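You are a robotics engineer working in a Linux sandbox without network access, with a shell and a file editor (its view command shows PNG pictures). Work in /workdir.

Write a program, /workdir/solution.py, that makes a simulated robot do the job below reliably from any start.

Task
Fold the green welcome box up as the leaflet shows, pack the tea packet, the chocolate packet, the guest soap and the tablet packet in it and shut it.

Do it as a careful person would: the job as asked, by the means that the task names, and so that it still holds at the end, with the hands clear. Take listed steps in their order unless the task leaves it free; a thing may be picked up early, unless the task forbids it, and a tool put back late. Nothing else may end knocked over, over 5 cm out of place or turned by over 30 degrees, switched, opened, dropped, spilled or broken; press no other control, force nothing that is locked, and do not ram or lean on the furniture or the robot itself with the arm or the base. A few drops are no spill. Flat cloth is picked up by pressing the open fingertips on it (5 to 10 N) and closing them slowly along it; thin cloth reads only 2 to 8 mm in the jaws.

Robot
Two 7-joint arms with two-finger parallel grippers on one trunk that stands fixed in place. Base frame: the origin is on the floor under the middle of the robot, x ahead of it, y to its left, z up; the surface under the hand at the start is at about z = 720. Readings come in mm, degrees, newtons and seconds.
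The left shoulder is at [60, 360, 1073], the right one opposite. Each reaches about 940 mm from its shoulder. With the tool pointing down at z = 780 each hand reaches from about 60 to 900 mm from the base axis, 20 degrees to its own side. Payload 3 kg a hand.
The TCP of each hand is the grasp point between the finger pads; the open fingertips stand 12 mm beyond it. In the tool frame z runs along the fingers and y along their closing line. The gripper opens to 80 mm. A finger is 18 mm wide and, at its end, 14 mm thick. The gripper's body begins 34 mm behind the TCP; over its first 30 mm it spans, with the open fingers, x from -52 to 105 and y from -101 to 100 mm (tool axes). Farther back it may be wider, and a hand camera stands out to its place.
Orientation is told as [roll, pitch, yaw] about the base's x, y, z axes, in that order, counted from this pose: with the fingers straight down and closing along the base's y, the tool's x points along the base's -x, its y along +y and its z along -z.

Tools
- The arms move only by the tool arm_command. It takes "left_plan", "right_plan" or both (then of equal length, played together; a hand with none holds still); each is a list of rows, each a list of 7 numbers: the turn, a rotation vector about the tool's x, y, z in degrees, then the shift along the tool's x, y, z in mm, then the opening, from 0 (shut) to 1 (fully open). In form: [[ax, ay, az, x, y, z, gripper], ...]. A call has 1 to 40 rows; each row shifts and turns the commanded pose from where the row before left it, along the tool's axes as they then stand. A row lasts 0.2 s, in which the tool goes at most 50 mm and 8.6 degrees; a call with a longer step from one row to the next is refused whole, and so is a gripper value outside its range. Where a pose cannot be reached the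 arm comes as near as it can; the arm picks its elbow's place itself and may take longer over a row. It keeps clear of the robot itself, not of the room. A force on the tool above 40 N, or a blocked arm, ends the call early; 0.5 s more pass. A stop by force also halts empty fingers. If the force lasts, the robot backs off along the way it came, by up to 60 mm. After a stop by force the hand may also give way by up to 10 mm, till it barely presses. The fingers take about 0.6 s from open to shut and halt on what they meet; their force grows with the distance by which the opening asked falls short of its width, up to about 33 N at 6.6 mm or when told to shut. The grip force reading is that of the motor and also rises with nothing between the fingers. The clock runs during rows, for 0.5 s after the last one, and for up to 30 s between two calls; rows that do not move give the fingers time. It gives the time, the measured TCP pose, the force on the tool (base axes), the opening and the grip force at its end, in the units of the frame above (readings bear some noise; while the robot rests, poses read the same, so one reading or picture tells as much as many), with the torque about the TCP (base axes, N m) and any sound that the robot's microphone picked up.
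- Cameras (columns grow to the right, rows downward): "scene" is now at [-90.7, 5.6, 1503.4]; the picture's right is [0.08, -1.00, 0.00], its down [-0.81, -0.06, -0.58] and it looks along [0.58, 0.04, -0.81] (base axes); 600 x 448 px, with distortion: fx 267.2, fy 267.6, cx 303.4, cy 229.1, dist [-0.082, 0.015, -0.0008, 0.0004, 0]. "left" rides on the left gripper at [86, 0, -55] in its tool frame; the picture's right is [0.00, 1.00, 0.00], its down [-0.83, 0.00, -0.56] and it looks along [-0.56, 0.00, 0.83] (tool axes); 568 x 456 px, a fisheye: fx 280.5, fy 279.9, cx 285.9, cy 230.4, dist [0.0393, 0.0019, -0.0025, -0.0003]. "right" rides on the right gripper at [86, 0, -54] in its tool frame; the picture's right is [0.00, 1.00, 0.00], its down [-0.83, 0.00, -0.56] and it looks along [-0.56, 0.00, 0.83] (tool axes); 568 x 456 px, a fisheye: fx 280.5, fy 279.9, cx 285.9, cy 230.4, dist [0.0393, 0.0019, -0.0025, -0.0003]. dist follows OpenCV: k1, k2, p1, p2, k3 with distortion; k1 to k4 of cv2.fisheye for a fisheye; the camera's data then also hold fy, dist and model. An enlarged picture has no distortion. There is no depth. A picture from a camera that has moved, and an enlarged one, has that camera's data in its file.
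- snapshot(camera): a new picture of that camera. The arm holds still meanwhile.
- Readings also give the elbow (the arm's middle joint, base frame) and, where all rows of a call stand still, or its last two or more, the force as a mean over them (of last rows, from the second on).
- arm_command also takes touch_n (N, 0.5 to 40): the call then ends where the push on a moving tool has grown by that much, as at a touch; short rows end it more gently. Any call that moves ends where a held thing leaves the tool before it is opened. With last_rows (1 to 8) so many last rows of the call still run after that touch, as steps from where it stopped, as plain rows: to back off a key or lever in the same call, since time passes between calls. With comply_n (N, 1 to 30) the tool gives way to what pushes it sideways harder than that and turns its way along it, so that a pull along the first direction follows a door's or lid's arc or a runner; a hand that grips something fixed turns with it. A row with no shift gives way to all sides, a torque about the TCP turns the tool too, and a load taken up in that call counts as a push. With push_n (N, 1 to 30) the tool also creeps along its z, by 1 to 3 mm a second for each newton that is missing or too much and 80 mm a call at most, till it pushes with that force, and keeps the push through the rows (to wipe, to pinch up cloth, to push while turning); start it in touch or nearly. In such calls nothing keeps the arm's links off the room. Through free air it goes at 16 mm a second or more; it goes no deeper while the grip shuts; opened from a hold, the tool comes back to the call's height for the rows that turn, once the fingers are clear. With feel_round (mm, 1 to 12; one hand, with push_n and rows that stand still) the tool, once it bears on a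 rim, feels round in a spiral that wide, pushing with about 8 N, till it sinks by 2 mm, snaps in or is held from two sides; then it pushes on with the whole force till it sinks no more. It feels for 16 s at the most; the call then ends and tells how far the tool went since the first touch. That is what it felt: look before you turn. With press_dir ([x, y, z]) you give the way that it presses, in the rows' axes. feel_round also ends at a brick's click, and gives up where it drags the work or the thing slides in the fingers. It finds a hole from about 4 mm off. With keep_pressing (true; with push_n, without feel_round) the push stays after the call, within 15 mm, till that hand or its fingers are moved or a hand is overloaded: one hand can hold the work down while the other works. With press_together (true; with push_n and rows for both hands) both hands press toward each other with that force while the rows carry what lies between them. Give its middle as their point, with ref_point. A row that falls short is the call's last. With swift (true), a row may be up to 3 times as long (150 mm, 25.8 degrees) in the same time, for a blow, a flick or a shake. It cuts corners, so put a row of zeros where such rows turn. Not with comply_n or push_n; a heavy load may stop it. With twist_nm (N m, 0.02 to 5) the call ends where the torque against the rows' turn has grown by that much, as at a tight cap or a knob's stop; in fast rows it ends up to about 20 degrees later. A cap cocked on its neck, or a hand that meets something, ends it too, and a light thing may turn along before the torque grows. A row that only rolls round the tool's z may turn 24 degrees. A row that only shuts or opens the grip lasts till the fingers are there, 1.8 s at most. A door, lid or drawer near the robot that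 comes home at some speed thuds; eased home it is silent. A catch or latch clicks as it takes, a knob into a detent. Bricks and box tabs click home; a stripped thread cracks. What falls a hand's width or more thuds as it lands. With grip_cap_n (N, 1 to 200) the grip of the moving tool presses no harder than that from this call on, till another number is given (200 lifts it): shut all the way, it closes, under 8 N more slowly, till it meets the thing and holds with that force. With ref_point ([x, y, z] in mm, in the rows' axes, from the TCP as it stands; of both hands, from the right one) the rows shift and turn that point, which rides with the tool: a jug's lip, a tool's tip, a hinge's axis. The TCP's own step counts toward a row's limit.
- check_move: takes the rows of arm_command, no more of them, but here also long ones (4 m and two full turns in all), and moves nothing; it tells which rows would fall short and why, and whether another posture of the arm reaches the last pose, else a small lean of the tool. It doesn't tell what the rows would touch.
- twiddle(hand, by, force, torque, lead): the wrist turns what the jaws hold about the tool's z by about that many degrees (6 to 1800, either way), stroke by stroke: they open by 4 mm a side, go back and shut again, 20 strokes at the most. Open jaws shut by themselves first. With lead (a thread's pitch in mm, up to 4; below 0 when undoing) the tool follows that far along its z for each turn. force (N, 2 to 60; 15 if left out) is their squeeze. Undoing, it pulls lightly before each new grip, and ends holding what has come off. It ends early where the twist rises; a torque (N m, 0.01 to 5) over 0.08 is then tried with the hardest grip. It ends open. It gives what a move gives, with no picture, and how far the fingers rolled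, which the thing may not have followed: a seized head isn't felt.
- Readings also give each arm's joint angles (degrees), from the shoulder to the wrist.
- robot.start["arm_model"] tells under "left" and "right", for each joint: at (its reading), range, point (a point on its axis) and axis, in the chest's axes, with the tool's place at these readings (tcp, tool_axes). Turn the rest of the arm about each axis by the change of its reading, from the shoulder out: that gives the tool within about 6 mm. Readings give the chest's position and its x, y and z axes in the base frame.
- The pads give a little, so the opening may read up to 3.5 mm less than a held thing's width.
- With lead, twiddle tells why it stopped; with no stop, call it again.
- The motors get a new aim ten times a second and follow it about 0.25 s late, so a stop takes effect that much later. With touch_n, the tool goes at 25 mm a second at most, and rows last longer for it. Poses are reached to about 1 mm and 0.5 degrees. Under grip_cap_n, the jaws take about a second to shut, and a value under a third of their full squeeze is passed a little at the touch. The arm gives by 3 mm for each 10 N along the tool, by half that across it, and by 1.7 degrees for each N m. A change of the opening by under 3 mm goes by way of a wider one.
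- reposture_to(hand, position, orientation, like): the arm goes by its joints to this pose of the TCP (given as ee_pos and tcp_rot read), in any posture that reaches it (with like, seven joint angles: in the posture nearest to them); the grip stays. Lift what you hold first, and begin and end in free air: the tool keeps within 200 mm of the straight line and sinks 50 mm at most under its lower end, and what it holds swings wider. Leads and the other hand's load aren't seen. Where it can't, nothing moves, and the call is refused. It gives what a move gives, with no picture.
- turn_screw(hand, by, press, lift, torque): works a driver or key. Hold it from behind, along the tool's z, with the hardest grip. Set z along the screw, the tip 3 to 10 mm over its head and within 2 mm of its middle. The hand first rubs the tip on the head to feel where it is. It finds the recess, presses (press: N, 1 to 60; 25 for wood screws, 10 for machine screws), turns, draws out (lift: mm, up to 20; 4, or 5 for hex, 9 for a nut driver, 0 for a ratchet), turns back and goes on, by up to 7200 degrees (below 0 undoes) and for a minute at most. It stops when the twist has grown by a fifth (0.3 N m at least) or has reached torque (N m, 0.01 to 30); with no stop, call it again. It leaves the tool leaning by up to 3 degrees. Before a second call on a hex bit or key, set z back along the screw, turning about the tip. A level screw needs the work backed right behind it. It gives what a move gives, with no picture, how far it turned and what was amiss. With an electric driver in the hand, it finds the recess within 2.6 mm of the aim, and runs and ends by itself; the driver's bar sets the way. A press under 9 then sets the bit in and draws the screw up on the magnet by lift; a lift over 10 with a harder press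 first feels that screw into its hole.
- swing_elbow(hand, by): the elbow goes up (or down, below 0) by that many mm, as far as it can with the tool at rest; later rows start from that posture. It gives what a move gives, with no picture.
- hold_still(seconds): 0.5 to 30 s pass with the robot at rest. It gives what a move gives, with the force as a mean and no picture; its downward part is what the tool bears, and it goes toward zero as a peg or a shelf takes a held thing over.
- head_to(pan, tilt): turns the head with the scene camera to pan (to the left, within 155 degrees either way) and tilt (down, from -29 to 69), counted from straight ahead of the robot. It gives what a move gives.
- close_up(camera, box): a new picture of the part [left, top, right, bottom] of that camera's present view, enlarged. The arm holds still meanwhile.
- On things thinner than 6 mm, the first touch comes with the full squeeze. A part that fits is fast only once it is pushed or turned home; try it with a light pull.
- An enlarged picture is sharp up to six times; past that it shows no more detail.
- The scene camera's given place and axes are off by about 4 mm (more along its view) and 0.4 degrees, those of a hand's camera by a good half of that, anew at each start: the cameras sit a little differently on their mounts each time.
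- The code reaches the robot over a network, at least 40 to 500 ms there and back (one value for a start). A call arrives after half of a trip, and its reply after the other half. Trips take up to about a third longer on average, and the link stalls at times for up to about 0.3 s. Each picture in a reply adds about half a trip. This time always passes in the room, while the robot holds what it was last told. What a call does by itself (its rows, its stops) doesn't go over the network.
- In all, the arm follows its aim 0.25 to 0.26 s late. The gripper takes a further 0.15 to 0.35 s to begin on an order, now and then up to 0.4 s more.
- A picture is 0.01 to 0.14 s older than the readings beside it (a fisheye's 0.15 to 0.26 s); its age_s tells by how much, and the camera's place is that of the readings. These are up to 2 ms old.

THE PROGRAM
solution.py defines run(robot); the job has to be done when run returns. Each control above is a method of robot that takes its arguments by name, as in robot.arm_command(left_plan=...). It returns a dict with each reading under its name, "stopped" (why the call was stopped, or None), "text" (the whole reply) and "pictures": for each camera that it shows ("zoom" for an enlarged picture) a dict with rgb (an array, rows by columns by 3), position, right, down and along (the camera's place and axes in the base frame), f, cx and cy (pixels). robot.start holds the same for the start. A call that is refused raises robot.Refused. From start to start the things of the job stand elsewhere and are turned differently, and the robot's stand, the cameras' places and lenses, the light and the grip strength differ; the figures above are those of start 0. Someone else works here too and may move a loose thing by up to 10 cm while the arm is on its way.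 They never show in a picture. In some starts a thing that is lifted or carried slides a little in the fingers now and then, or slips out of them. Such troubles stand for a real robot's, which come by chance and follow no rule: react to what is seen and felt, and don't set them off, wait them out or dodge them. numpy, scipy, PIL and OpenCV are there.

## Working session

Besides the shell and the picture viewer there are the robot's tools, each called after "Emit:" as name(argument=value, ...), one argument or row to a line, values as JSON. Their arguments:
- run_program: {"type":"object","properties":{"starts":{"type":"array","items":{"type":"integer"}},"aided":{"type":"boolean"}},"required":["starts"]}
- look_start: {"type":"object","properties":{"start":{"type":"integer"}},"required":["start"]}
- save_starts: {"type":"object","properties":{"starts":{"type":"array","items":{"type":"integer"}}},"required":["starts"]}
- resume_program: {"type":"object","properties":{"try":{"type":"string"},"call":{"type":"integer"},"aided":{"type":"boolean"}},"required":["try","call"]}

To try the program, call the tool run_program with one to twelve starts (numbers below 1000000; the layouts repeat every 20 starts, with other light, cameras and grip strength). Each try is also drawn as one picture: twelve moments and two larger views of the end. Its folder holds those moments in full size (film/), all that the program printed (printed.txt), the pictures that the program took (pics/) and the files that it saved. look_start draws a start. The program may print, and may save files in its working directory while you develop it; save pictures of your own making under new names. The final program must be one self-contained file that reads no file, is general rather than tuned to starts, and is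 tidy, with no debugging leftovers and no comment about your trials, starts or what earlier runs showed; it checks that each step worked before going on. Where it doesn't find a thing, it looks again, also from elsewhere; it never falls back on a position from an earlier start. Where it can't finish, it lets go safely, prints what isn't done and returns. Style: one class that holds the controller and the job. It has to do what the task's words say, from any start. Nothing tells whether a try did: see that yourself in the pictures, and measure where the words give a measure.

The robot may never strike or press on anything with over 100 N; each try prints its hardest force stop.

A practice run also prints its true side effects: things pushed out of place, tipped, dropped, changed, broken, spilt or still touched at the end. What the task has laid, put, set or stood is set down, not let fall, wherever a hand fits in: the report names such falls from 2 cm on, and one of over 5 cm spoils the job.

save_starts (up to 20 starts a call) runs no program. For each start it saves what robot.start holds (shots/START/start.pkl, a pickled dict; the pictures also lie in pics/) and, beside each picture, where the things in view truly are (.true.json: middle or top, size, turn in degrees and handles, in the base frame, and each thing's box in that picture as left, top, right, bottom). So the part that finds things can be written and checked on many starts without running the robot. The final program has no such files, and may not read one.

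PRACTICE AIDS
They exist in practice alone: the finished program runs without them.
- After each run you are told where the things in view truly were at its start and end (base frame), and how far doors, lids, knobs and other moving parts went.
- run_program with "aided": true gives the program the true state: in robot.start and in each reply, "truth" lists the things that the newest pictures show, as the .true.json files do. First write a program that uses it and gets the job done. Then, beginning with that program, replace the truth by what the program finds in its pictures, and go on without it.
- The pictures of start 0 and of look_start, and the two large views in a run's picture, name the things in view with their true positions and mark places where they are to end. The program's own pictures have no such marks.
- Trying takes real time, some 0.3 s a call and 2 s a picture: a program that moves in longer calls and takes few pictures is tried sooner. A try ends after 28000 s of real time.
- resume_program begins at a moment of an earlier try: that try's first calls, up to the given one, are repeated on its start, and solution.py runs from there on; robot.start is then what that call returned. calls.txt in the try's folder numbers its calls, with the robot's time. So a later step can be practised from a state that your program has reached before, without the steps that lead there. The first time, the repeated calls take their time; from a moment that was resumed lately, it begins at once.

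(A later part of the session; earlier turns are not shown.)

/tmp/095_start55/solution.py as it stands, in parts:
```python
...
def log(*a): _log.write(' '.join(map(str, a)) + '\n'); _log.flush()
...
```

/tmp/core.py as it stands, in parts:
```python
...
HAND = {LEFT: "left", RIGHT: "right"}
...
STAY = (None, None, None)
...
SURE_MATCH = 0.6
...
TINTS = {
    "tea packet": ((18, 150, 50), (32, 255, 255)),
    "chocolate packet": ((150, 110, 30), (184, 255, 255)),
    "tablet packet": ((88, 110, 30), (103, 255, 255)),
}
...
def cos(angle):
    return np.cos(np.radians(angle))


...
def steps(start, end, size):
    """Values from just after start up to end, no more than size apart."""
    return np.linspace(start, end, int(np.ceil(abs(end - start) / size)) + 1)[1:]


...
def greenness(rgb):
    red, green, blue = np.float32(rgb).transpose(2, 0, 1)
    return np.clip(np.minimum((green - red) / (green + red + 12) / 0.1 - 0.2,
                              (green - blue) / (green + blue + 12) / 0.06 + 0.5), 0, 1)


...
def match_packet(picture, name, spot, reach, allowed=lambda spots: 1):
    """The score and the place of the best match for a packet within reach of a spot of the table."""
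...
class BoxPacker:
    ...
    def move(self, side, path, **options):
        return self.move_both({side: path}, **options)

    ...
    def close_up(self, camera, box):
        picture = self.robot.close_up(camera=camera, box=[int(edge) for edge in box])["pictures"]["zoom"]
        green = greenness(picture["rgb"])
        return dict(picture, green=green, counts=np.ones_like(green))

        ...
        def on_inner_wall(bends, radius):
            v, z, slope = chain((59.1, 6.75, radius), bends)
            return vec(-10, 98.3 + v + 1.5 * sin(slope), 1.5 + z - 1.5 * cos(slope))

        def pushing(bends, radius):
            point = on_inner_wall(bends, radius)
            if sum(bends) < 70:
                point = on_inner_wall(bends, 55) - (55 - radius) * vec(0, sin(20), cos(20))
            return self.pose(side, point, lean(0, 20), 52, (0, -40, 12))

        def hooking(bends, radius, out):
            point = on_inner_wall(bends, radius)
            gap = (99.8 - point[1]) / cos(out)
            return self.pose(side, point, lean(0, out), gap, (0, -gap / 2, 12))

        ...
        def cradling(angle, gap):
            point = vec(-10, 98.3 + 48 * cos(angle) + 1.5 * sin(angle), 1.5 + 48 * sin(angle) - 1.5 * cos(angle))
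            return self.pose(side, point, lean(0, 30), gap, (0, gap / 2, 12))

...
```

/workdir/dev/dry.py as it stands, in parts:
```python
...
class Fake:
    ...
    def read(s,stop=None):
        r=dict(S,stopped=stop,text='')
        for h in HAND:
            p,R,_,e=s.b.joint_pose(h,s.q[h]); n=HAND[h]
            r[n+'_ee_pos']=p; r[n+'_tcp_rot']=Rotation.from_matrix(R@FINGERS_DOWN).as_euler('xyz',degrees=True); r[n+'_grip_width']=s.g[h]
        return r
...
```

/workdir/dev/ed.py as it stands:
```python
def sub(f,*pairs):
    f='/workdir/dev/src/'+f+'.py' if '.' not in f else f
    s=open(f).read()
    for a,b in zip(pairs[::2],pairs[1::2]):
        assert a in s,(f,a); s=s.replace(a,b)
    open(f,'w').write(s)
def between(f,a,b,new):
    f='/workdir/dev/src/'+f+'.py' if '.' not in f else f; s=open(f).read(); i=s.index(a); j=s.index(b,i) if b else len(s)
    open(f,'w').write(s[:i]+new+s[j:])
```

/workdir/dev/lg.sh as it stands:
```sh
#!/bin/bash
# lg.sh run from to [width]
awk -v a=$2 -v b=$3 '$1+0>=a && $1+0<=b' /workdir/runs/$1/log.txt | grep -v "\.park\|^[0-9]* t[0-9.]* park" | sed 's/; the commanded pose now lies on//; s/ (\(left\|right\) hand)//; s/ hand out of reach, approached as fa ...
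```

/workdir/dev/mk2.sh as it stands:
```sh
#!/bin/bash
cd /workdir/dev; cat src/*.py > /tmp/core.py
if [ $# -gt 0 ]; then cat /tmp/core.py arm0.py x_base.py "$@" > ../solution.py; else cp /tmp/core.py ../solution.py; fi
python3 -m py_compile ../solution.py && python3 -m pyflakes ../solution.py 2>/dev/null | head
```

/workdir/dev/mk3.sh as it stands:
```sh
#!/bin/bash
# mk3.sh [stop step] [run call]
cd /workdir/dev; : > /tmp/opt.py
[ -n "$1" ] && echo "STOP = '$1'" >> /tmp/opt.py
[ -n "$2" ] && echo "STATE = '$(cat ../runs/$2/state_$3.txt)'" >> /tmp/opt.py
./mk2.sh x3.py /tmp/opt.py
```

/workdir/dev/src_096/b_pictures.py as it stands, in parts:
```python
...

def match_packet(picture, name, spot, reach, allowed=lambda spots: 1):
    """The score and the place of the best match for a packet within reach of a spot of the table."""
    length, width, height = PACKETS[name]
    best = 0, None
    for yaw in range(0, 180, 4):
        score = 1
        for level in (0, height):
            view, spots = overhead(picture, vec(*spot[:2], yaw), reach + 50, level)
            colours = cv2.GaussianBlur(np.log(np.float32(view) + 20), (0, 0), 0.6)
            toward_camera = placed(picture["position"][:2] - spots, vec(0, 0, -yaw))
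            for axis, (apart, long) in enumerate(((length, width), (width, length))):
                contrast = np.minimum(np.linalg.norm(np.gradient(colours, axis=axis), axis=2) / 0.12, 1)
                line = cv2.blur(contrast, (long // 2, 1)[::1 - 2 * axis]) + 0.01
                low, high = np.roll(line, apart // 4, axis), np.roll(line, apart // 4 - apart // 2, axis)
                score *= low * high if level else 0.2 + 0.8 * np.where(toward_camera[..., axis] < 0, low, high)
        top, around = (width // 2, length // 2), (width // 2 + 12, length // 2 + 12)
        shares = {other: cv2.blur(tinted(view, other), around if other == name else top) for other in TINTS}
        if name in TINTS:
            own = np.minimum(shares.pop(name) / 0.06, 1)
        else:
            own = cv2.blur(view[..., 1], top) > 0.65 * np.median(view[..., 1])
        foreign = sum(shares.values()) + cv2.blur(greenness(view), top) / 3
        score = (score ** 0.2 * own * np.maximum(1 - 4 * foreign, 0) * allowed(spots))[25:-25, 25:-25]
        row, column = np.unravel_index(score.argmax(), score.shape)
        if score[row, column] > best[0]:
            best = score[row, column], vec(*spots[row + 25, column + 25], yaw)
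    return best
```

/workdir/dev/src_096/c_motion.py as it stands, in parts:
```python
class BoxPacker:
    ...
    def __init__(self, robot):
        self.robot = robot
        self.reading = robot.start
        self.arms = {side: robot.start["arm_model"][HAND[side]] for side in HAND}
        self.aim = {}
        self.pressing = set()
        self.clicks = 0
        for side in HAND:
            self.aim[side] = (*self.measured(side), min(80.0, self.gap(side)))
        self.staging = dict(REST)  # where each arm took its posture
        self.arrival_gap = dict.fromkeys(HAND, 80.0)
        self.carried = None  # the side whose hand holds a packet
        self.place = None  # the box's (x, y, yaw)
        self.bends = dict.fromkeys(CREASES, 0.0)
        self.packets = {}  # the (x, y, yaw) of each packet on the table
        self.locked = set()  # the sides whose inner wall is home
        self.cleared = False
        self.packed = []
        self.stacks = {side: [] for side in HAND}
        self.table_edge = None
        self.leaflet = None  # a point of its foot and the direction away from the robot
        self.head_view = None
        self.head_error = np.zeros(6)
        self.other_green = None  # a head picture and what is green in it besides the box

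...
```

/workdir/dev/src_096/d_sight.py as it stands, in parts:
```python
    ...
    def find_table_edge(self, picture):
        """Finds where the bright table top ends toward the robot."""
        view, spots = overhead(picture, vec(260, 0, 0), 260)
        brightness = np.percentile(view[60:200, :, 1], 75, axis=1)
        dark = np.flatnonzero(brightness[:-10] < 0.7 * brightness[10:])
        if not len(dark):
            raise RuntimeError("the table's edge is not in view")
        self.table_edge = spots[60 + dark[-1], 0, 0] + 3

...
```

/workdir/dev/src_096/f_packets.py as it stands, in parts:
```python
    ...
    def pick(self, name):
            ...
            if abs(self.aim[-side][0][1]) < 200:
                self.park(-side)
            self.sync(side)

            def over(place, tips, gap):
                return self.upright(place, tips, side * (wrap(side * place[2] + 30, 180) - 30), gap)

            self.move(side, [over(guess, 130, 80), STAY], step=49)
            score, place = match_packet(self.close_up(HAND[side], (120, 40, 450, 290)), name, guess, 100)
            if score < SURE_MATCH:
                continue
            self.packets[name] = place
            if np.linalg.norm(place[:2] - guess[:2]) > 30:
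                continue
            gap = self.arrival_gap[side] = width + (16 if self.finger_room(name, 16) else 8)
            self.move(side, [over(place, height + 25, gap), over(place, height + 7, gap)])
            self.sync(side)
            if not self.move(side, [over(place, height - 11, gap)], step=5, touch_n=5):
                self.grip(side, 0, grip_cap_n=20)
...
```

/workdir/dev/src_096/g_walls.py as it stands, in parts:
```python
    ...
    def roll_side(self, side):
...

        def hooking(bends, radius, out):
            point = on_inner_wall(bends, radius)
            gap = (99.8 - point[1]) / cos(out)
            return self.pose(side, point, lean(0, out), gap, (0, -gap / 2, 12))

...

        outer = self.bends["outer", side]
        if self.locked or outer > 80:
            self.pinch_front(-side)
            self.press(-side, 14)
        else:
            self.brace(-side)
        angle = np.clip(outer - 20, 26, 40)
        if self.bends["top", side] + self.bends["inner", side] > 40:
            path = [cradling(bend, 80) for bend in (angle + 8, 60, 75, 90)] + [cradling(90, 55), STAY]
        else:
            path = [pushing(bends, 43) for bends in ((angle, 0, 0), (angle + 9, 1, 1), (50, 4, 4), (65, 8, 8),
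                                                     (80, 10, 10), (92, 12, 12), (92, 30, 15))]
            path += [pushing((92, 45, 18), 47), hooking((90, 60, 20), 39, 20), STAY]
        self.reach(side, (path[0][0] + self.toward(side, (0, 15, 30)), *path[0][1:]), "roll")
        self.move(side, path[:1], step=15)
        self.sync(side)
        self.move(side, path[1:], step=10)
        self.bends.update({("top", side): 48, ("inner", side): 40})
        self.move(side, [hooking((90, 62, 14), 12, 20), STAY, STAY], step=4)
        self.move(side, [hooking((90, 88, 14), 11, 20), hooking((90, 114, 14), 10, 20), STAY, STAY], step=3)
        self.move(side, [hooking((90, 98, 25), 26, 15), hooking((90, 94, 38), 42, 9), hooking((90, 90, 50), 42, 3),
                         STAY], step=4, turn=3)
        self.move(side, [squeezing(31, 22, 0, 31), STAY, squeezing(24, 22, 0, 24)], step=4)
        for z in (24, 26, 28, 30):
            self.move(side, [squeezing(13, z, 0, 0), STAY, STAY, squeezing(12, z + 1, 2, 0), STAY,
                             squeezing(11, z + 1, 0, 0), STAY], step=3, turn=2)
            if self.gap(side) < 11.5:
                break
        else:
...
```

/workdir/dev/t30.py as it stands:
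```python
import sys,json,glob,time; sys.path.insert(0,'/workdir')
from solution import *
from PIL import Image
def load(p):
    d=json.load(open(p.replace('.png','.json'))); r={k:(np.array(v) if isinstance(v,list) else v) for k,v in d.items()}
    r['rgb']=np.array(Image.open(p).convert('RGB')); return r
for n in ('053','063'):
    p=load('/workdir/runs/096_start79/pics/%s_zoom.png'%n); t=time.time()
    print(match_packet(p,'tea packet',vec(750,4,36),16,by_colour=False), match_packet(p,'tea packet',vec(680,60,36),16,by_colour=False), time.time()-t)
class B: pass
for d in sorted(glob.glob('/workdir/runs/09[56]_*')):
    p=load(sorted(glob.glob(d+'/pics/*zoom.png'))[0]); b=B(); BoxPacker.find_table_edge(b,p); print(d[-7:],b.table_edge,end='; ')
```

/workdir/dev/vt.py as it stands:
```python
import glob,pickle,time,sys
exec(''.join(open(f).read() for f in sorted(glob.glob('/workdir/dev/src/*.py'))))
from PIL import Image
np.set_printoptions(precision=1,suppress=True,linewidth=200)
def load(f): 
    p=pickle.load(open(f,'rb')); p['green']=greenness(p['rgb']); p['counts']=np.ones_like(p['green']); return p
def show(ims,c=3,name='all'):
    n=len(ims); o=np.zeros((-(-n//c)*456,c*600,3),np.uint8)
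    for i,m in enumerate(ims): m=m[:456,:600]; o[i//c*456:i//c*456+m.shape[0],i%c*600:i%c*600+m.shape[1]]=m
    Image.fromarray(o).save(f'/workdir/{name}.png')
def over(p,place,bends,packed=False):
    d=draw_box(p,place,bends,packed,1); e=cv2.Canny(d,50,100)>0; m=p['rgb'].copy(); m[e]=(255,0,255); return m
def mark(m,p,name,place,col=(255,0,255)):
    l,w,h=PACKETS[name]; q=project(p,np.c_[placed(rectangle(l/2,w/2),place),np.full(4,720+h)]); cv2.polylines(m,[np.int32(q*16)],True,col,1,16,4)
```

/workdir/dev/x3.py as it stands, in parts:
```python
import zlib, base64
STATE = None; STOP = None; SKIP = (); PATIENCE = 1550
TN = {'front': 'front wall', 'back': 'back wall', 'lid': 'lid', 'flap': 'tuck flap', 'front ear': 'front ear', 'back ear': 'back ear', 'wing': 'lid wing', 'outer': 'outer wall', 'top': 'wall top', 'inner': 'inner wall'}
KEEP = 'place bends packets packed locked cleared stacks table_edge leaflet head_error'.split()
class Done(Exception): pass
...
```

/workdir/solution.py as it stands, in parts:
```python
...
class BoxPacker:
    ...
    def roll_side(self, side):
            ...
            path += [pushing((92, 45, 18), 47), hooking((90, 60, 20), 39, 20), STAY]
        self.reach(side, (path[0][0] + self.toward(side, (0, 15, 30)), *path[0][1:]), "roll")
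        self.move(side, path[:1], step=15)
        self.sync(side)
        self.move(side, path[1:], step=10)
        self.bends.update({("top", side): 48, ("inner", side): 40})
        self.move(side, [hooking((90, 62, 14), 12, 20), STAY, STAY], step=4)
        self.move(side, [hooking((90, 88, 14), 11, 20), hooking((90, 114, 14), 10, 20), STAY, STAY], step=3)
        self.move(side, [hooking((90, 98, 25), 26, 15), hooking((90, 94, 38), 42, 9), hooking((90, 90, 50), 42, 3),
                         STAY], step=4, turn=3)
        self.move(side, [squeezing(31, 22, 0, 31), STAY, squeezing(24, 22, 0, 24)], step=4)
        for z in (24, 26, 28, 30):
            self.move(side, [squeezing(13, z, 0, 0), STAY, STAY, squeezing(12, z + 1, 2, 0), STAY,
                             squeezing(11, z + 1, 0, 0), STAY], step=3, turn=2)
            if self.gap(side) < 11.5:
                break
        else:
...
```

```bash
cd /workdir/dev; python3 - <<'E'
from ed import *
sub('g_walls','''        def hooking(bends, radius, out):
            point = on_inner_wall(bends, radius)
            gap = (99.8 - point[1]) / cos(out)
''','''        def hooking(bends, radius, out, clearance=0):
            point = on_inner_wall(bends, radius)
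            gap = (99.8 + clearance - point[1]) / cos(out)
''','''            path = [cradling(bend, 80) for bend in (angle + 8, 60, 75, 90)] + [cradling(90, 55), STAY]
''','''            path = [cradling(bend, 80) for bend in (angle + 8, 60, 75, 90)]
            path += [cradling(90, gap) for gap in steps(80, 44, 4)] + [STAY] * 3
''','''        self.move(side, [hooking((90, 62, 14), 12, 20), STAY, STAY], step=4)
        self.move(side, [hooking((90, 88, 14), 11, 20), hooking((90, 114, 14), 10, 20), STAY, STAY], step=3)
''','''        self.move(side, [hooking((90, 62, 14), 14, 20, 9), STAY, STAY], step=4)
        self.move(side, [hooking((90, 92, 14), 13, 20, 9), hooking((90, 92, 14), 13, 20, 1), STAY, STAY, STAY,
                         hooking((90, 114, 14), 12, 20), STAY, STAY], step=3, touch_n=22)
''')
sub('d_sight','''        brightness = np.percentile(view[60:200, :, 1], 75, axis=1)
''','''        brightness = np.nanpercentile(np.where(greenness(view) < 0.3, view[..., 1], np.nan)[60:200], 75, axis=1)
''')
sub('b_pictures','allowed=lambda spots: 1):','allowed=lambda spots: 1, by_colour=True):',
'''        if name in TINTS:
            own =''','''        if not by_colour:
            own, shares = 1, {other: share for other, share in shares.items() if other != name}
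        elif name in TINTS:
            own =''')
sub('f_packets','''            score, place = match_packet(self.close_up(HAND[side], (120, 40, 450, 290)), name, guess, 100)
            if score < SURE_MATCH:
''','''            picture = self.close_up(HAND[side], (120, 40, 450, 290))
            score, place = match_packet(picture, name, guess, 100)
            if score < SURE_MATCH:  # glare may have washed its colour out
                score, place = match_packet(picture, name, guess, 16, by_colour=False)
            if score < SURE_MATCH:
''')
E
./mk2.sh; python3 t30.py; for s in 60 63 64 75 77; do echo $s $(grep -m1 "STEP roll" ../runs/096_start$s/log.txt); done;  ./lg.sh 096_start76 250 312 200 | grep -v "reposture\|brace"
```

```text
(np.float32(0.9433737), array([752.06049747,   7.969175  ,  36.        ])) (np.float32(0.17805412), array([694.54986353,  44.49833972,  92.        ])) 0.22578191757202148
(np.float32(0.9883569), array([752.06049747,   7.969175  ,  36.        ])) (np.float32(0.17128335), array([694.54986353,  44.49833972,  92.        ])) 0.2418520450592041
start42 227.0; start44 273.0; start46 269.0; start49 317.0; start51 321.0; start53 279.0; start54 321.0; start60 217.0; start63 281.0; start64 279.0; start68 271.0; start75 271.0; start76 269.0; start77 221.0; start79 225.0; 60 == STEP roll in the right wall call 277 t670 real 1373 clicks 0
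63 == STEP roll in the right wall call 281 t668 real 1302 clicks 0
64 == STEP roll in the right wall call 286 t774 real 1538 clicks 0
75 == STEP roll in the right wall call 281 t693 real 1318 clicks 0
77 == STEP roll in the right wall call 306 t718 real 1478 clicks 0
251 reach r[11.8 -237.1 28.4] F[0 -1 0] g28.0 J[36 28 -16 140 23 14 -82] frwa:70 lebaea:76 lefrea:75 leouwa:54 ribaea:77 B(505,-2,0)
252 touch_table r[12.1 -236.7 5.2] F[0 0 0] g28.0 frwa:70 lebaea:76 lefrea:75 leouwa:54 ribaea:77 B(505,-2,0)
253 touch_table r[11.9 -235.7 4.3] F[0 -1 0] g28.0 frwa:70 lebaea:76 lefrea:75 leouwa:54 ribaea:77 B(505,-2,0)
254 touch_table r[12 -235.7 4.2] F[0 0 1] g27.9 STOP 2: F touch frwa:70 lebaea:76 lefrea:75 leouwa:54 ribaea:77 B(505,-2,0)
255 withdraw l[-69 62.1 37 ] F[-1 0 0] g38.0 frwa:70 lebaea:76 lefrea:75 leouwa:54 ribaea:77 B(505,-2,0)
256 withdraw l[-90.8 94.7 93.5] F[0 0 0] g38.0 frwa:70 lefrea:75 leouwa:54 ribaea:77 rifrea:76 B(505,-2,0)
259 withdraw r[11.9 -235.7 4.2] F[0 0 0] g28.0 bawa:65 frwa:70 li:5 ribaea:77 rifrea:76 B(506,-2,0)
260 withdraw r[9.3 -235.1 73.6] F[0 -1 -1] g28.0 bawa:65 frwa:70 li:5 ribaea:77 rifrea:76 B(506,-2,0)
263 close_up scene look_at_box.look_at_box
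265 reach l[-94.1 60 93.8] F[0 0 0] g38.0 J[68 16 -23 143 135 19 0] bawa:65 frwa:70 lebaea:76 lefrea:75 leouwa:54 li:5 rifrea:76 B(506,-2,0)
266 pinch_front l[-75 62.2 48.7] F[0 0 0] g38.0 bawa:65 frwa:70 lebaea:76 lefrea:75 leouwa:54 li:5 rifrea:76 B(506,-2,0)
267 pinch_front l[-69.5 61.2 34.8] F[0 0 0] g38.0 bawa:65 frwa:70 lebaea:76 lefrea:75 leouwa:54 li:5 rifrea:76 B(506,-2,0)
268 pinch_front l[-69.4 61.2 34.9] F[0 0 0] g3.0 bawa:65 frwa:70 lebaea:76 lefrea:75 leouwa:54 li:5 rifrea:76 B(506,-2,0)
269 pinch_front l[-69.3 61.7 35.2] F[0 1 1] g3.0 bawa:65 frwa:70 lebaea:76 lefrea:75 leouwa:54 li:5 rifrea:76 B(504,-2,0)
270 pinch_front l[-69.5 61.7 35.8] F[0 0 0] g3.0 bawa:65 frwa:70 lebaea:76 lefrea:75 leouwa:54 li:5 rifrea:76 B(504,-2,0)
272 reach r[8.1 -235.2 28.6] F[0 0 1] g28.0 J[36 27 -16 140 25 14 -84] frwa:70 lebaea:76 lefrea:75 leouwa:54 ribaea:77 B(504,-2,0,t1)
273 touch_table r[10.6 -237.2 6.6] F[0 0 0] g28.0 frwa:70 lebaea:76 lefrea:75 leouwa:54 ribaea:77 B(504,-2,0)
274 touch_table r[12 -235.1 4.8] F[0 0 -1] g28.0 frwa:70 lebaea:76 lefrea:75 leouwa:54 ribaea:77 B(504,-1,0)
275 touch_table r[11.8 -236.6 1.4] F[0 0 0] g28.0 STOP 6: F touch frwa:70 lebaea:76 lefrea:75 leouwa:54 ribaea:77 B(504,-2,0)
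276 press l[-69 60.9 35 ] F[-4 3 12] g3.0 frwa:70 lebaea:76 lefrea:75 leouwa:54 ribaea:77 B(504,-2,0)
277 lift_edge r[12.5 -235.3 1.5] F[1 -6 0] g27.9 frwa:70 lebaea:76 lefrea:75 leouwa:54 ribaea:77 B(505,-2,0)
278 lift_edge r[12.4 -235.5 1.5] F[1 -4 1] g27.9 frwa:70 lebaea:76 lefrea:75 leouwa:54 ribaea:77 B(505,-2,0)
279 lift_edge r[12.4 -235.4 1.5] F[0 -3 0] g27.9 frwa:70 lebaea:76 lefrea:75 leouwa:54 ribaea:77 B(505,-2,0)
280 lift_edge r[10.6 -230.5 15.2] F[1 -1 0] g28.0 frwa:70 lebaea:76 lefrea:75 leouwa:54 ribaea:77 riinwa:4 riouwa:5 riwato:4 B(505,-2,0)
281 lift_edge r[12.2 -231.7 15.5] F[2 -4 0] g28.1 frwa:70 lebaea:76 lefrea:75 leouwa:54 ribaea:77 riinwa:4 riouwa:4 riwato:4 B(505,-2,0)
282 t653.1 raise_side r[-43.2 -112.3 74.1] F[1 -1 0] g27.9 frwa:69 lefrea:75 leouwa:54 ribaea:88 rifrea:88 riinwa:3 riouwa:87 riwato:4 B(506,-2,0)
283 t655.5 raise_side r[-42.3 -89.7 71.8] F[0 -4 0] g27.9 frwa:69 lefrea:75 leouwa:54 ribaea:118 rifrea:127 riinwa:7 riouwa:101 riwato:12 B(506,-1,1)
284 wait frwa:69 lefrea:75 leouwa:54 ribaea:118 rifrea:130 riinwa:7 riouwa:101 riwato:11 B(506,-1,1)
285 t661.9 raise_side r[8.4 -190.4 78.3] F[0 1 0] g28.2 frwa:69 lefrea:75 leouwa:54 ribaea:77 rifrea:76 riouwa:55 B(506,-2,0)
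286 t663.1 raise_side r[8.4 -220.6 107.5] F[0 0 1] g28.2 frwa:69 lebaea:76 lefrea:75 leouwa:54 riouwa:55 B(506,-2,0)
287 ease l[-68 59.5 34.6] F[0 1 4] g3.0 frwa:70 lebaea:76 lefrea:75 leouwa:54 riouwa:55 B(506,-3,0)
288 withdraw l[-68.9 59.7 33.4] F[-1 0 0] g38.1 frwa:69 lebaea:76 lefrea:75 leouwa:54 riouwa:55 B(506,-3,0)
289 withdraw l[-91.6 98.9 98.7] F[0 0 0] g38.1 frwa:69 lefrea:75 leouwa:54 ribaea:77 riouwa:55 B(506,-3,0)
294 close_up scene look_at_box.look_at_box
296 reach l[-83.5 61.3 97.6] F[0 1 -1] g38.1 J[70 16 -27 143 122 20 14] bawa:62 frwa:69 lebaea:76 lefrea:75 leouwa:54 li:4 rifrea:76 B(506,-3,0)
297 pinch_front l[-70.7 61.6 49.2] F[0 1 -1] g38.1 bawa:62 frwa:69 lebaea:76 lefrea:75 leouwa:54 li:4 rifrea:76 B(506,-3,0)
298 pinch_front l[-67.4 61.7 36.5] F[-1 0 1] g38.1 bawa:62 frwa:69 lebaea:76 lefrea:75 leouwa:54 li:4 rifrea:76 B(506,-3,0)
299 pinch_front l[-67.4 61.8 37.5] F[1 0 3] g2.8 bawa:63 frwa:74 lebaea:76 lefrea:75 leouwa:53 li:4 rifrea:76 B(503,-3,0)
300 pinch_front l[-67.1 61.1 37.4] F[-1 -2 3] g2.8 bawa:63 frwa:74 lebaea:76 lefrea:75 leouwa:53 li:4 rifrea:76 B(505,-3,0)
301 pinch_front l[-66.8 61.8 37.5] F[-1 -1 4] g2.8 bawa:63 frwa:74 lebaea:76 lefrea:75 leouwa:53 li:4 rifrea:76 B(505,-3,0)
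307 reach r[59.7 -200.9 261.4] F[0 0 0] g0.0 J[15 2 3 128 0 50 17] bawa:64 frwa:82 lebaea:76 lefrea:79 leouwa:49 li:4 rifrea:80 B(506,1,0)
311 press l[-54.3 61.1 26.2] F[-4 2 13] g2.8 bawa:90 frwa:91 lebaea:86 lefrea:88 leouwa:48 li:8 B(507,-2,0)
```

```bash
cd /workdir/dev; python3 - <<'E'
from ed import *
sub('g_walls','''        if self.bends["top", side] + self.bends["inner", side] > 40:
''','''        rolled = (self.bends["top", side] + self.bends["inner", side]) * (side in self.creased)
        if rolled > 68:
''','''            path = [pushing(bends, 43) for bends in ((angle, 0, 0), (angle + 9, 1, 1), (50, 4, 4), (65, 8, 8),
                                                     (80, 10, 10), (92, 12, 12), (92, 30, 15))]
            path += [pushing((92, 45, 18), 47), hooking((90, 60, 20), 39, 20), STAY]
''','''            path = [pushing((bend, max(top, min(rolled + top / 2, 58)), inner), radius) for bend, top, inner, radius in (
                (angle, 0, 0, 43), (angle + 9, 1, 1, 43), (50, 4, 4, 43), (65, 8, 8, 43), (80, 10, 10, 43),
                (92, 12, 12, 43), (92, 30, 15, 43), (92, 45, 18, 47))]
            path += [hooking((90, 60, 20), 39, 20), STAY]
''','''        self.bends.update({("top", side): 48, ("inner", side): 40})
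''','''        self.creased.add(side)
        self.bends.update({("top", side): 55, ("inner", side): 35})
''')
sub('c_motion','''        self.locked = set()''','''        self.creased = set()  # the sides whose inner wall has been bent over
        self.locked = set()''')
sub('x3.py',"packed locked","packed locked creased")
E
top -bn1 | head -12; ./lg.sh 096_start75 340 361 210 | grep roll_side | sed 's/\(bawa\|frwa\|lebaea\|lefrea\|leouwa\|li\|rifrea\|ribaea\):[0-9]* //g'; ./lg.sh 096_start75 384 400 210 | grep roll_side | sed 's/\(bawa\|frwa\|lebaea\|lefrea\|leouwa\|li\|rifrea\|ribaea\):[0-9]* //g'
```

```text
top - 02:55:50 up 14:34,  0 users,  load average: 0.14, 0.15, 0.39
Tasks: 79 total, 1 running, 78 sleep, 0 d-sleep, 0 stopped, 0 zombie
%Cpu(s):  0.0 us,  2.4 sy,  0.0 ni, 95.1 id,  0.0 wa,  0.0 hi,  0.0 si,  2.4 st 
MiB Mem :   3984.8 total,   3486.3 free,    391.4 used,    353.9 buff/cache     
MiB Swap:      0.0 total,      0.0 free,      0.0 used.   3593.4 avail Mem 

  PID USER      PR  NI    VIRT    RES    SHR S  %CPU  %MEM     TIME+ COMMAND
 8222 agent     20   0    8484   5580   3324 R   4.8   0.1   0:00.01 top
    1 root      10 -10   66740  14156  10048 S   0.0   0.3   2:58.75 process_a+
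    2 root      20   0       0      0      0 S   0.0   0.0   0:00.01 kthreadd
    3 root      20   0       0      0      0 S   0.0   0.0   0:00.00 pool_work+
    4 root       0 -20       0      0      0 I   0.0   0.0   0:00.00 kworker/R+
343 t825.8 roll_side r[-8.3 -102.4 60.9] F[-1 -16 16] g80.3 riinwa:8 riouwa:44 riwato:58 B(509,3,1)
344 t828.3 roll_side r[-12.1 -71.8 59.3] F[0 -3 1] g57.6 riinwa:4 riouwa:90 riwato:38 B(510,3,1)
345 t830.3 roll_side r[-12.6 -86.4 58.4] F[2 -4 -2] g48.5 riinwa:12 riouwa:75 riwato:52 B(509,2,1)
346 t832.6 roll_side r[-12.2 -89.1 52.1] F[-6 -12 20] g49.5 riinwa:14 riouwa:70 riwato:61 B(509,2,1)
347 t835.3 roll_side r[-12.3 -78.7 28 ] F[-4 -11 12] g49.8 riinwa:19 riouwa:80 riwato:80 B(509,2,1)
348 t837.3 roll_side r[-12.2 -85.8 18.3] F[1 -12 8] g41.8 riinwa:58 riouwa:74 riwato:59 B(509,3,1)
349 t839.6 roll_side r[-12.7 -88.5 19.6] F[2 -1 0] g41.4 riinwa:64 riouwa:72 riwato:54 B(509,1,1)
350 t841.7 roll_side r[-12.2 -88.9 21.8] F[0 -4 0] g41.1 riinwa:68 riouwa:72 riwato:51 B(509,1,1,t1)
351 t843.8 roll_side r[-12.2 -89.1 23.6] F[1 -4 0] g40.9 riinwa:70 riouwa:71 riwato:48 B(509,1,1,t1)
352 t845.9 roll_side r[-12.1 -89.2 25.8] F[0 -7 0] g40.4 riinwa:75 riouwa:70 riwato:44 B(509,1,1,t2)
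386 t919.5 roll_side r[-10.5 -100 55 ] F[-1 0 0] g80.1 riinwa:40 riouwa:51 riwato:44 B(508,-1,1)
387 t922.0 roll_side r[-9.7 -75.9 62.7] F[0 0 0] g55.4 riinwa:40 riouwa:90 riwato:44 B(508,0,1)
388 t924.7 roll_side r[-9.2 -90.6 64.2] F[-1 0 0] g19.6 riinwa:43 riouwa:90 riwato:48 B(508,0,1)
389 t927.0 roll_side r[-10 -91.3 50.5] F[0 0 2] g17.6 riinwa:64 riouwa:90 riwato:77 B(508,0,1)
390 t930.4 roll_side r[-9.3 -81.9 28.5] F[-1 -2 3] g35.1 riinwa:65 riouwa:90 riwato:77 B(508,0,1)
391 t932.4 roll_side r[-9.2 -87.5 22.1] F[0 -2 2] g24.8 riinwa:72 riouwa:90 riwato:88 B(508,0,1)
392 t934.7 roll_side r[-10 -94.8 24.1] F[-1 -4 1] g8.9 riinwa:110 riouwa:90 riwato:70 B(508,0,1)
393 t936.0 roll_side r[-9.8 -94.9 24.1] F[-1 -3 2] g9.5 riinwa:110 riouwa:90 riwato:70 B(508,0,1)
394 t938.7 roll_side r[-8 -94.9 16.2] F[-6 -9 29] g9.5 heard: click, click riinwa:97 riouwa:90 riwato:84 B(508,0,1)
395 t940.0 roll_side r[-8.3 -95 16.2] F[0 -4 3] g9.4 riinwa:96 riouwa:90 riwato:84 B(508,0,1)
```

```bash
cd /workdir/dev; sed -i 's/PATIENCE = 1550/PATIENCE = 1450; TRIES = 3/' x3.py; ./mk3.sh; python3 - <<'E'
s=open('../solution.py').read()
a=s.index('        self.move(side, [hooking((90, 62, 14), 14, 20, 9)'); b=s.index('        self.move(side, [hooking((90, 98, 25)')
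body=''.join('    '+l+'\n' for l in s[a:b].splitlines())
s=s[:a]+'        variant = int(abs(self.head_view["f"]) * 10) % 3\n        log("==   variant", variant)\n        if variant:\n'+body+s[b:]
open('../solution.py','w').write(s)
E
python3 -m pyflakes ../solution.py; python3 -m py_compile ../solution.py; sed -i 's/^b *= *BoxPacker(\(.*\))$/&; b.lower=lambda *a:True/' dry.py; timeout 100 python3 dry.py 2>&1 | tail -5
```

```text
  File "/workdir/dev/dry.py", line 42, in <module>
    name,action,exp=b.steps_left()[0]; f.new(); action(); el=round(b.joint_pose(-1,f.q[-1])[3][1]); b.park(1,-1); print(name,el,f.st)
                                                ~~~~~~^^
  File "<string>", line 1015, in pack
RuntimeError: the tea packet does not go into the box
python3.13: No module named pyflakes
```

Emit:
run_program(
  starts=[80,81,83,87,88,90,92,96,98,99],
  aided=true,
)

```text
start 80: the program ran to its end; ended at 1129 s after 531 calls; force stops 0; side effects: none; picture: runs/097_start80/film.png
truly, at the start (base frame, mm): green welcome box middle [365.0, 25.0, 721.0], turned -89.0 degrees; tea packet middle [620.0, 201.0, 731.0], turned 140.0 degrees; green welcome box inside top [369.0, 25.0, 723.0], turned -89.0 degrees; chocolate packet middle [545.0, 311.0, 728.0], turned -176.0 degrees; guest soap middle [633.0, -224.0, 729.0], turned -53.0 degrees; tablet packet middle [533.0, -238.0, 729.0], turned 161.0 degrees; green welcome box left back ear middle [447.0, 147.0, 721.0], turned to 0.0 degrees (shut 90.0, open 0.0); green welcome box left inner wall middle [360.0, 218.0, 721.0], turned to 0.0 degrees (shut 90.0, open 0.0); green welcome box left lid wing middle [533.0, 138.0, 721.0], turned to 0.0 degrees (shut 90.0, open 0.0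); welcome box leaflet middle [800.0, -64.0, 853.0], turned -91.0 degrees; green welcome box left wall top middle [361.0, 185.0, 721.0], turned to 0.0 degrees (shut 90.0, open 0.0); green welcome box right lid wing middle [539.0, -80.0, 721.0], turned to 0.0 degrees (shut 90.0, open 0.0); green welcome box left outer wall middle [362.0, 152.0, 721.0], turned to -0.0 degrees (shut 90.0, open 0.0); green welcome box right back ear middle [453.0, -93.0, 721.0], turned to 0.0 degrees (shut 90.0, open 0.0); green welcome box tuck flap middle [616.0, 31.0, 721.0], turned to -0.0 degrees (shut 90.0, open 0.0); green welcome box lid middle [536.0, 29.0, 721.0], turned to -0.0 degrees (shut 90.0, open 0.0)
truly, at the end (base frame, mm): green welcome box middle [509.0, 2.0, 721.0], turned -90.0 degrees; tea packet middle [505.0, 36.0, 734.0], turned -177.0 degrees; green welcome box inside top [513.0, 2.0, 723.0], turned -90.0 degrees; chocolate packet middle [508.0, 38.0, 753.0], turned 180.0 degrees; guest soap middle [506.0, -38.0, 732.0], turned 0.0 degrees; tablet packet middle [507.0, -40.0, 751.0], turned -180.0 degrees; green welcome box left wall top middle [510.0, 97.0, 781.0], turned to 89.7 degrees (shut 90.0, open 0.0); green welcome box right wall top middle [509.0, -93.0, 781.0], turned to 88.1 degrees (shut 90.0, open 0.0); green welcome box left outer wall middle [510.0, 100.0, 751.0], turned to 89.5 degrees (shut 90.0, open 0.0); green welcome box left front ear middle [478.0, 97.0, 750.0], turned to 89.5 degrees (shut 90.0, open 0.0); green welcome box left lid wing middle [511.0, 89.0, 758.0], turned to 88.9 degrees (shut 90.0, open 0.0); green welcome box right outer wall middle [509.0, -97.0, 751.0], turned to 89.5 degrees (shut 90.0, open 0.0); green welcome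 box right front ear middle [477.0, -93.0, 750.0], turned to 89.5 degrees (shut 90.0, open 0.0); green welcome box right lid wing middle [510.0, -86.0, 758.0], turned to 88.9 degrees (shut 90.0, open 0.0); green welcome box left inner wall middle [510.0, 93.0, 752.0], turned to 89.6 degrees (shut 90.0, open 0.0); green welcome box right inner wall middle [509.0, -89.0, 752.0], turned to 91.2 degrees (shut 90.0, open 0.0)
truly, parts that move: green welcome box left back ear turns from 90 (shut) to 0 (open) degrees: 0 at the start, -1.3 to 134.8 on the way, 89.5 at the end; green welcome box left inner wall turns from 90 (shut) to 0 (open) degrees: 0 at the start, 0 to 110.2 on the way, 89.6 at the end; green welcome box left lid wing turns from 90 (shut) to 0 (open) degrees: 0 at the start, -1.4 to 133.5 on the way, 88.9 at the end; green welcome box left wall top turns from 90 (shut) to 0 (open) degrees: 0 at the start, -0.6 to 99.9 on the way, 89.7 at the end; green welcome box right lid wing turns from 90 (shut) to 0 (open) degrees: 0 at the start, 0 to 129.4 on the way, 88.9 at the end; green welcome box left outer wall turns from 90 (shut) to 0 (open) degrees: -0 at the start, -0 to 100.2 on the way, 89.5 at the end; green welcome box right back ear turns from 90 (shut) to 0 (open) degrees: 0 at the start, -1.9 to 133.2 on the way, 89.5 at the end; green welcome box tuck flap turns from 90 (shut) to 0 (open) degrees: -0 at the start, -3.9 to 104.8 on the way, 88.5 at the end

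start 81: the program ran to its end; ended at 1139 s after 527 calls; force stops 2, the hardest at 40 N; side effects: none; picture: runs/097_start81/film.png
truly, at the start (base frame, mm): green welcome box middle [361.0, 70.0, 721.0], turned -114.0 degrees; tea packet middle [567.0, 378.0, 731.0], turned 121.0 degrees; green welcome box inside top [364.0, 68.0, 723.0], turned -114.0 degrees; chocolate packet middle [639.0, 247.0, 728.0], turned 138.0 degrees; guest soap middle [503.0, -205.0, 729.0], turned 59.0 degrees; tablet packet middle [530.0, -331.0, 729.0], turned -112.0 degrees; welcome box leaflet middle [769.0, -225.0, 853.0], turned -104.0 degrees; green welcome box left inner wall middle [439.0, 246.0, 721.0], turned to 0.0 degrees (shut 90.0, open 0.0); green welcome box left back ear middle [487.0, 145.0, 721.0], turned to 0.0 degrees (shut 90.0, open 0.0); green welcome box left wall top middle [426.0, 217.0, 721.0], turned to 0.0 degrees (shut 90.0, open 0.0); green welcome box left outer wall middle [413.0, 187.0, 721.0], turned to -0.0 degrees (shut 90.0, open 0.0); green welcome box left lid wing middle [561.0, 100.0, 721.0], turned to 0.0 degrees (shut 90.0, open 0.0); green welcome box left front ear middle [332.0, 214.0, 721.0], turned to -0.0 degrees (shut 90.0, open 0.0); green welcome box back wall middle [439.0, 35.0, 721.0], turned to -0.0 degrees (shut 90.0, open 0.0); green welcome box lid middle [516.0, 1.0, 721.0], turned to -0.0 degrees (shut 90.0, open 0.0); green welcome box tuck flap middle [590.0, -32.0, 721.0], turned to -0.0 degrees (shut 90.0, open 0.0)
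truly, at the end (base frame, mm): green welcome box middle [503.0, 0.0, 721.0], turned -90.0 degrees; tea packet middle [507.0, 36.0, 734.0], turned -179.0 degrees; green welcome box inside top [507.0, 0.0, 723.0], turned -90.0 degrees; chocolate packet middle [502.0, 38.0, 753.0], turned -178.0 degrees; guest soap middle [497.0, -37.0, 732.0], turned 0.0 degrees; tablet packet middle [497.0, -41.0, 751.0], turned -180.0 degrees; green welcome box left wall top middle [503.0, 96.0, 781.0], turned to 88.4 degrees (shut 90.0, open 0.0); green welcome box right wall top middle [503.0, -95.0, 781.0], turned to 80.3 degrees (shut 90.0, open 0.0); green welcome box left outer wall middle [503.0, 99.0, 751.0], turned to 89.5 degrees (shut 90.0, open 0.0); green welcome box left front ear middle [471.0, 95.0, 750.0], turned to 89.5 degrees (shut 90.0, open 0.0); green welcome box left lid wing middle [503.0, 88.0, 758.0], turned to 88.9 degrees (shut 90.0, open 0.0); green welcome box right outer wall middle [503.0, -98.0, 751.0], turned to 89.6 degrees (shut 90.0, open 0.0); green welcome box right front ear middle [471.0, -95.0, 750.0], turned to 89.5 degrees (shut 90.0, open 0.0); green welcome box right lid wing middle [503.0, -87.0, 758.0], turned to 88.9 degrees (shut 90.0, open 0.0); green welcome box left inner wall middle [503.0, 92.0, 752.0], turned to 90.9 degrees (shut 90.0, open 0.0); green welcome box right inner wall middle [503.0, -91.0, 753.0], turned to 98.9 degrees (shut 90.0, open 0.0)
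truly, parts that move: green welcome box left inner wall turns from 90 (shut) to 0 (open) degrees: 0 at the start, 0 to 100.8 on the way, 90.9 at the end; green welcome box left back ear turns from 90 (shut) to 0 (open) degrees: 0 at the start, -1.2 to 134.3 on the way, 89.5 at the end; green welcome box left wall top turns from 90 (shut) to 0 (open) degrees: 0 at the start, -0.5 to 98.7 on the way, 88.4 at the end; green welcome box left outer wall turns from 90 (shut) to 0 (open) degrees: -0 at the start, -0 to 99.7 on the way, 89.5 at the end; green welcome box left lid wing turns from 90 (shut) to 0 (open) degrees: 0 at the start, -1.3 to 132.2 on the way, 88.9 at the end; green welcome box left front ear turns from 90 (shut) to 0 (open) degrees: -0 at the start, -0 to 134.1 on the way, 89.5 at the end; green welcome box back wall turns from 90 (shut) to 0 (open) degrees: -0 at the start, -0 to 91.3 on the way, 91.3 at the end; green welcome box lid turns from 90 (shut) to 0 (open) degrees: -0 at the start, -0 to 89.7 on the way, 89.7 at the end

start 83: the program ran to its end; ended at 1399 s after 613 calls; force stops 1, the hardest at 40 N; side effects: none; picture: runs/097_start83/film.png
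truly, at the start (base frame, mm): green welcome box middle [447.0, 24.0, 721.0], turned -6.0 degrees; tea packet middle [718.0, 220.0, 731.0], turned 105.0 degrees; green welcome box inside top [448.0, 28.0, 723.0], turned -6.0 degrees; chocolate packet middle [698.0, 352.0, 728.0], turned 2.0 degrees; guest soap middle [469.0, -322.0, 729.0], turned 5.0 degrees; tablet packet middle [593.0, -278.0, 729.0], turned 77.0 degrees; green welcome box right front ear middle [558.0, -72.0, 721.0], turned to -0.0 degrees (shut 90.0, open 0.0); green welcome box front wall middle [439.0, -61.0, 721.0], turned to 0.0 degrees (shut 90.0, open 0.0); green welcome box right outer wall middle [575.0, 11.0, 721.0], turned to -0.0 degrees (shut 90.0, open 0.0); green welcome box right wall top middle [607.0, 8.0, 721.0], turned to 0.0 degrees (shut 90.0, open 0.0); green welcome box right inner wall middle [640.0, 4.0, 721.0], turned to 0.0 degrees (shut 90.0, open 0.0); green welcome box lid middle [465.0, 194.0, 721.0], turned to -0.0 degrees (shut 90.0, open 0.0); green welcome box tuck flap middle [473.0, 274.0, 721.0], turned to -0.0 degrees (shut 90.0, open 0.0); green welcome box right lid wing middle [573.0, 183.0, 721.0], turned to 0.0 degrees (shut 90.0, open 0.0); green welcome box back wall middle [456.0, 110.0, 721.0], turned to -0.0 degrees (shut 90.0, open 0.0); welcome box leaflet middle [857.0, -124.0, 853.0], turned -86.0 degrees
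truly, at the end (base frame, mm): green welcome box middle [512.0, 1.0, 721.0], turned -91.0 degrees; tea packet middle [511.0, 34.0, 734.0], turned 179.0 degrees; green welcome box inside top [516.0, 1.0, 723.0], turned -91.0 degrees; chocolate packet middle [508.0, 39.0, 753.0], turned 0.0 degrees; guest soap middle [512.0, -36.0, 732.0], turned 0.0 degrees; tablet packet middle [513.0, -41.0, 751.0], turned 0.0 degrees; green welcome box left wall top middle [513.0, 96.0, 781.0], turned to 89.2 degrees (shut 90.0, open 0.0); green welcome box right wall top middle [511.0, -95.0, 781.0], turned to 82.5 degrees (shut 90.0, open 0.0); green welcome box left outer wall middle [513.0, 99.0, 751.0], turned to 89.5 degrees (shut 90.0, open 0.0); green welcome box left front ear middle [481.0, 96.0, 750.0], turned to 89.5 degrees (shut 90.0, open 0.0); green welcome box right outer wall middle [511.0, -98.0, 751.0], turned to 89.6 degrees (shut 90.0, open 0.0); green welcome box right front ear middle [479.0, -94.0, 750.0], turned to 89.5 degrees (shut 90.0, open 0.0); green welcome box left lid wing middle [513.0, 88.0, 758.0], turned to 88.9 degrees (shut 90.0, open 0.0); green welcome box right lid wing middle [511.0, -87.0, 758.0], turned to 88.9 degrees (shut 90.0, open 0.0); green welcome box right inner wall middle [511.0, -91.0, 752.0], turned to 96.8 degrees (shut 90.0, open 0.0); green welcome box left inner wall middle [513.0, 92.0, 752.0], turned to 90.1 degrees (shut 90.0, open 0.0)
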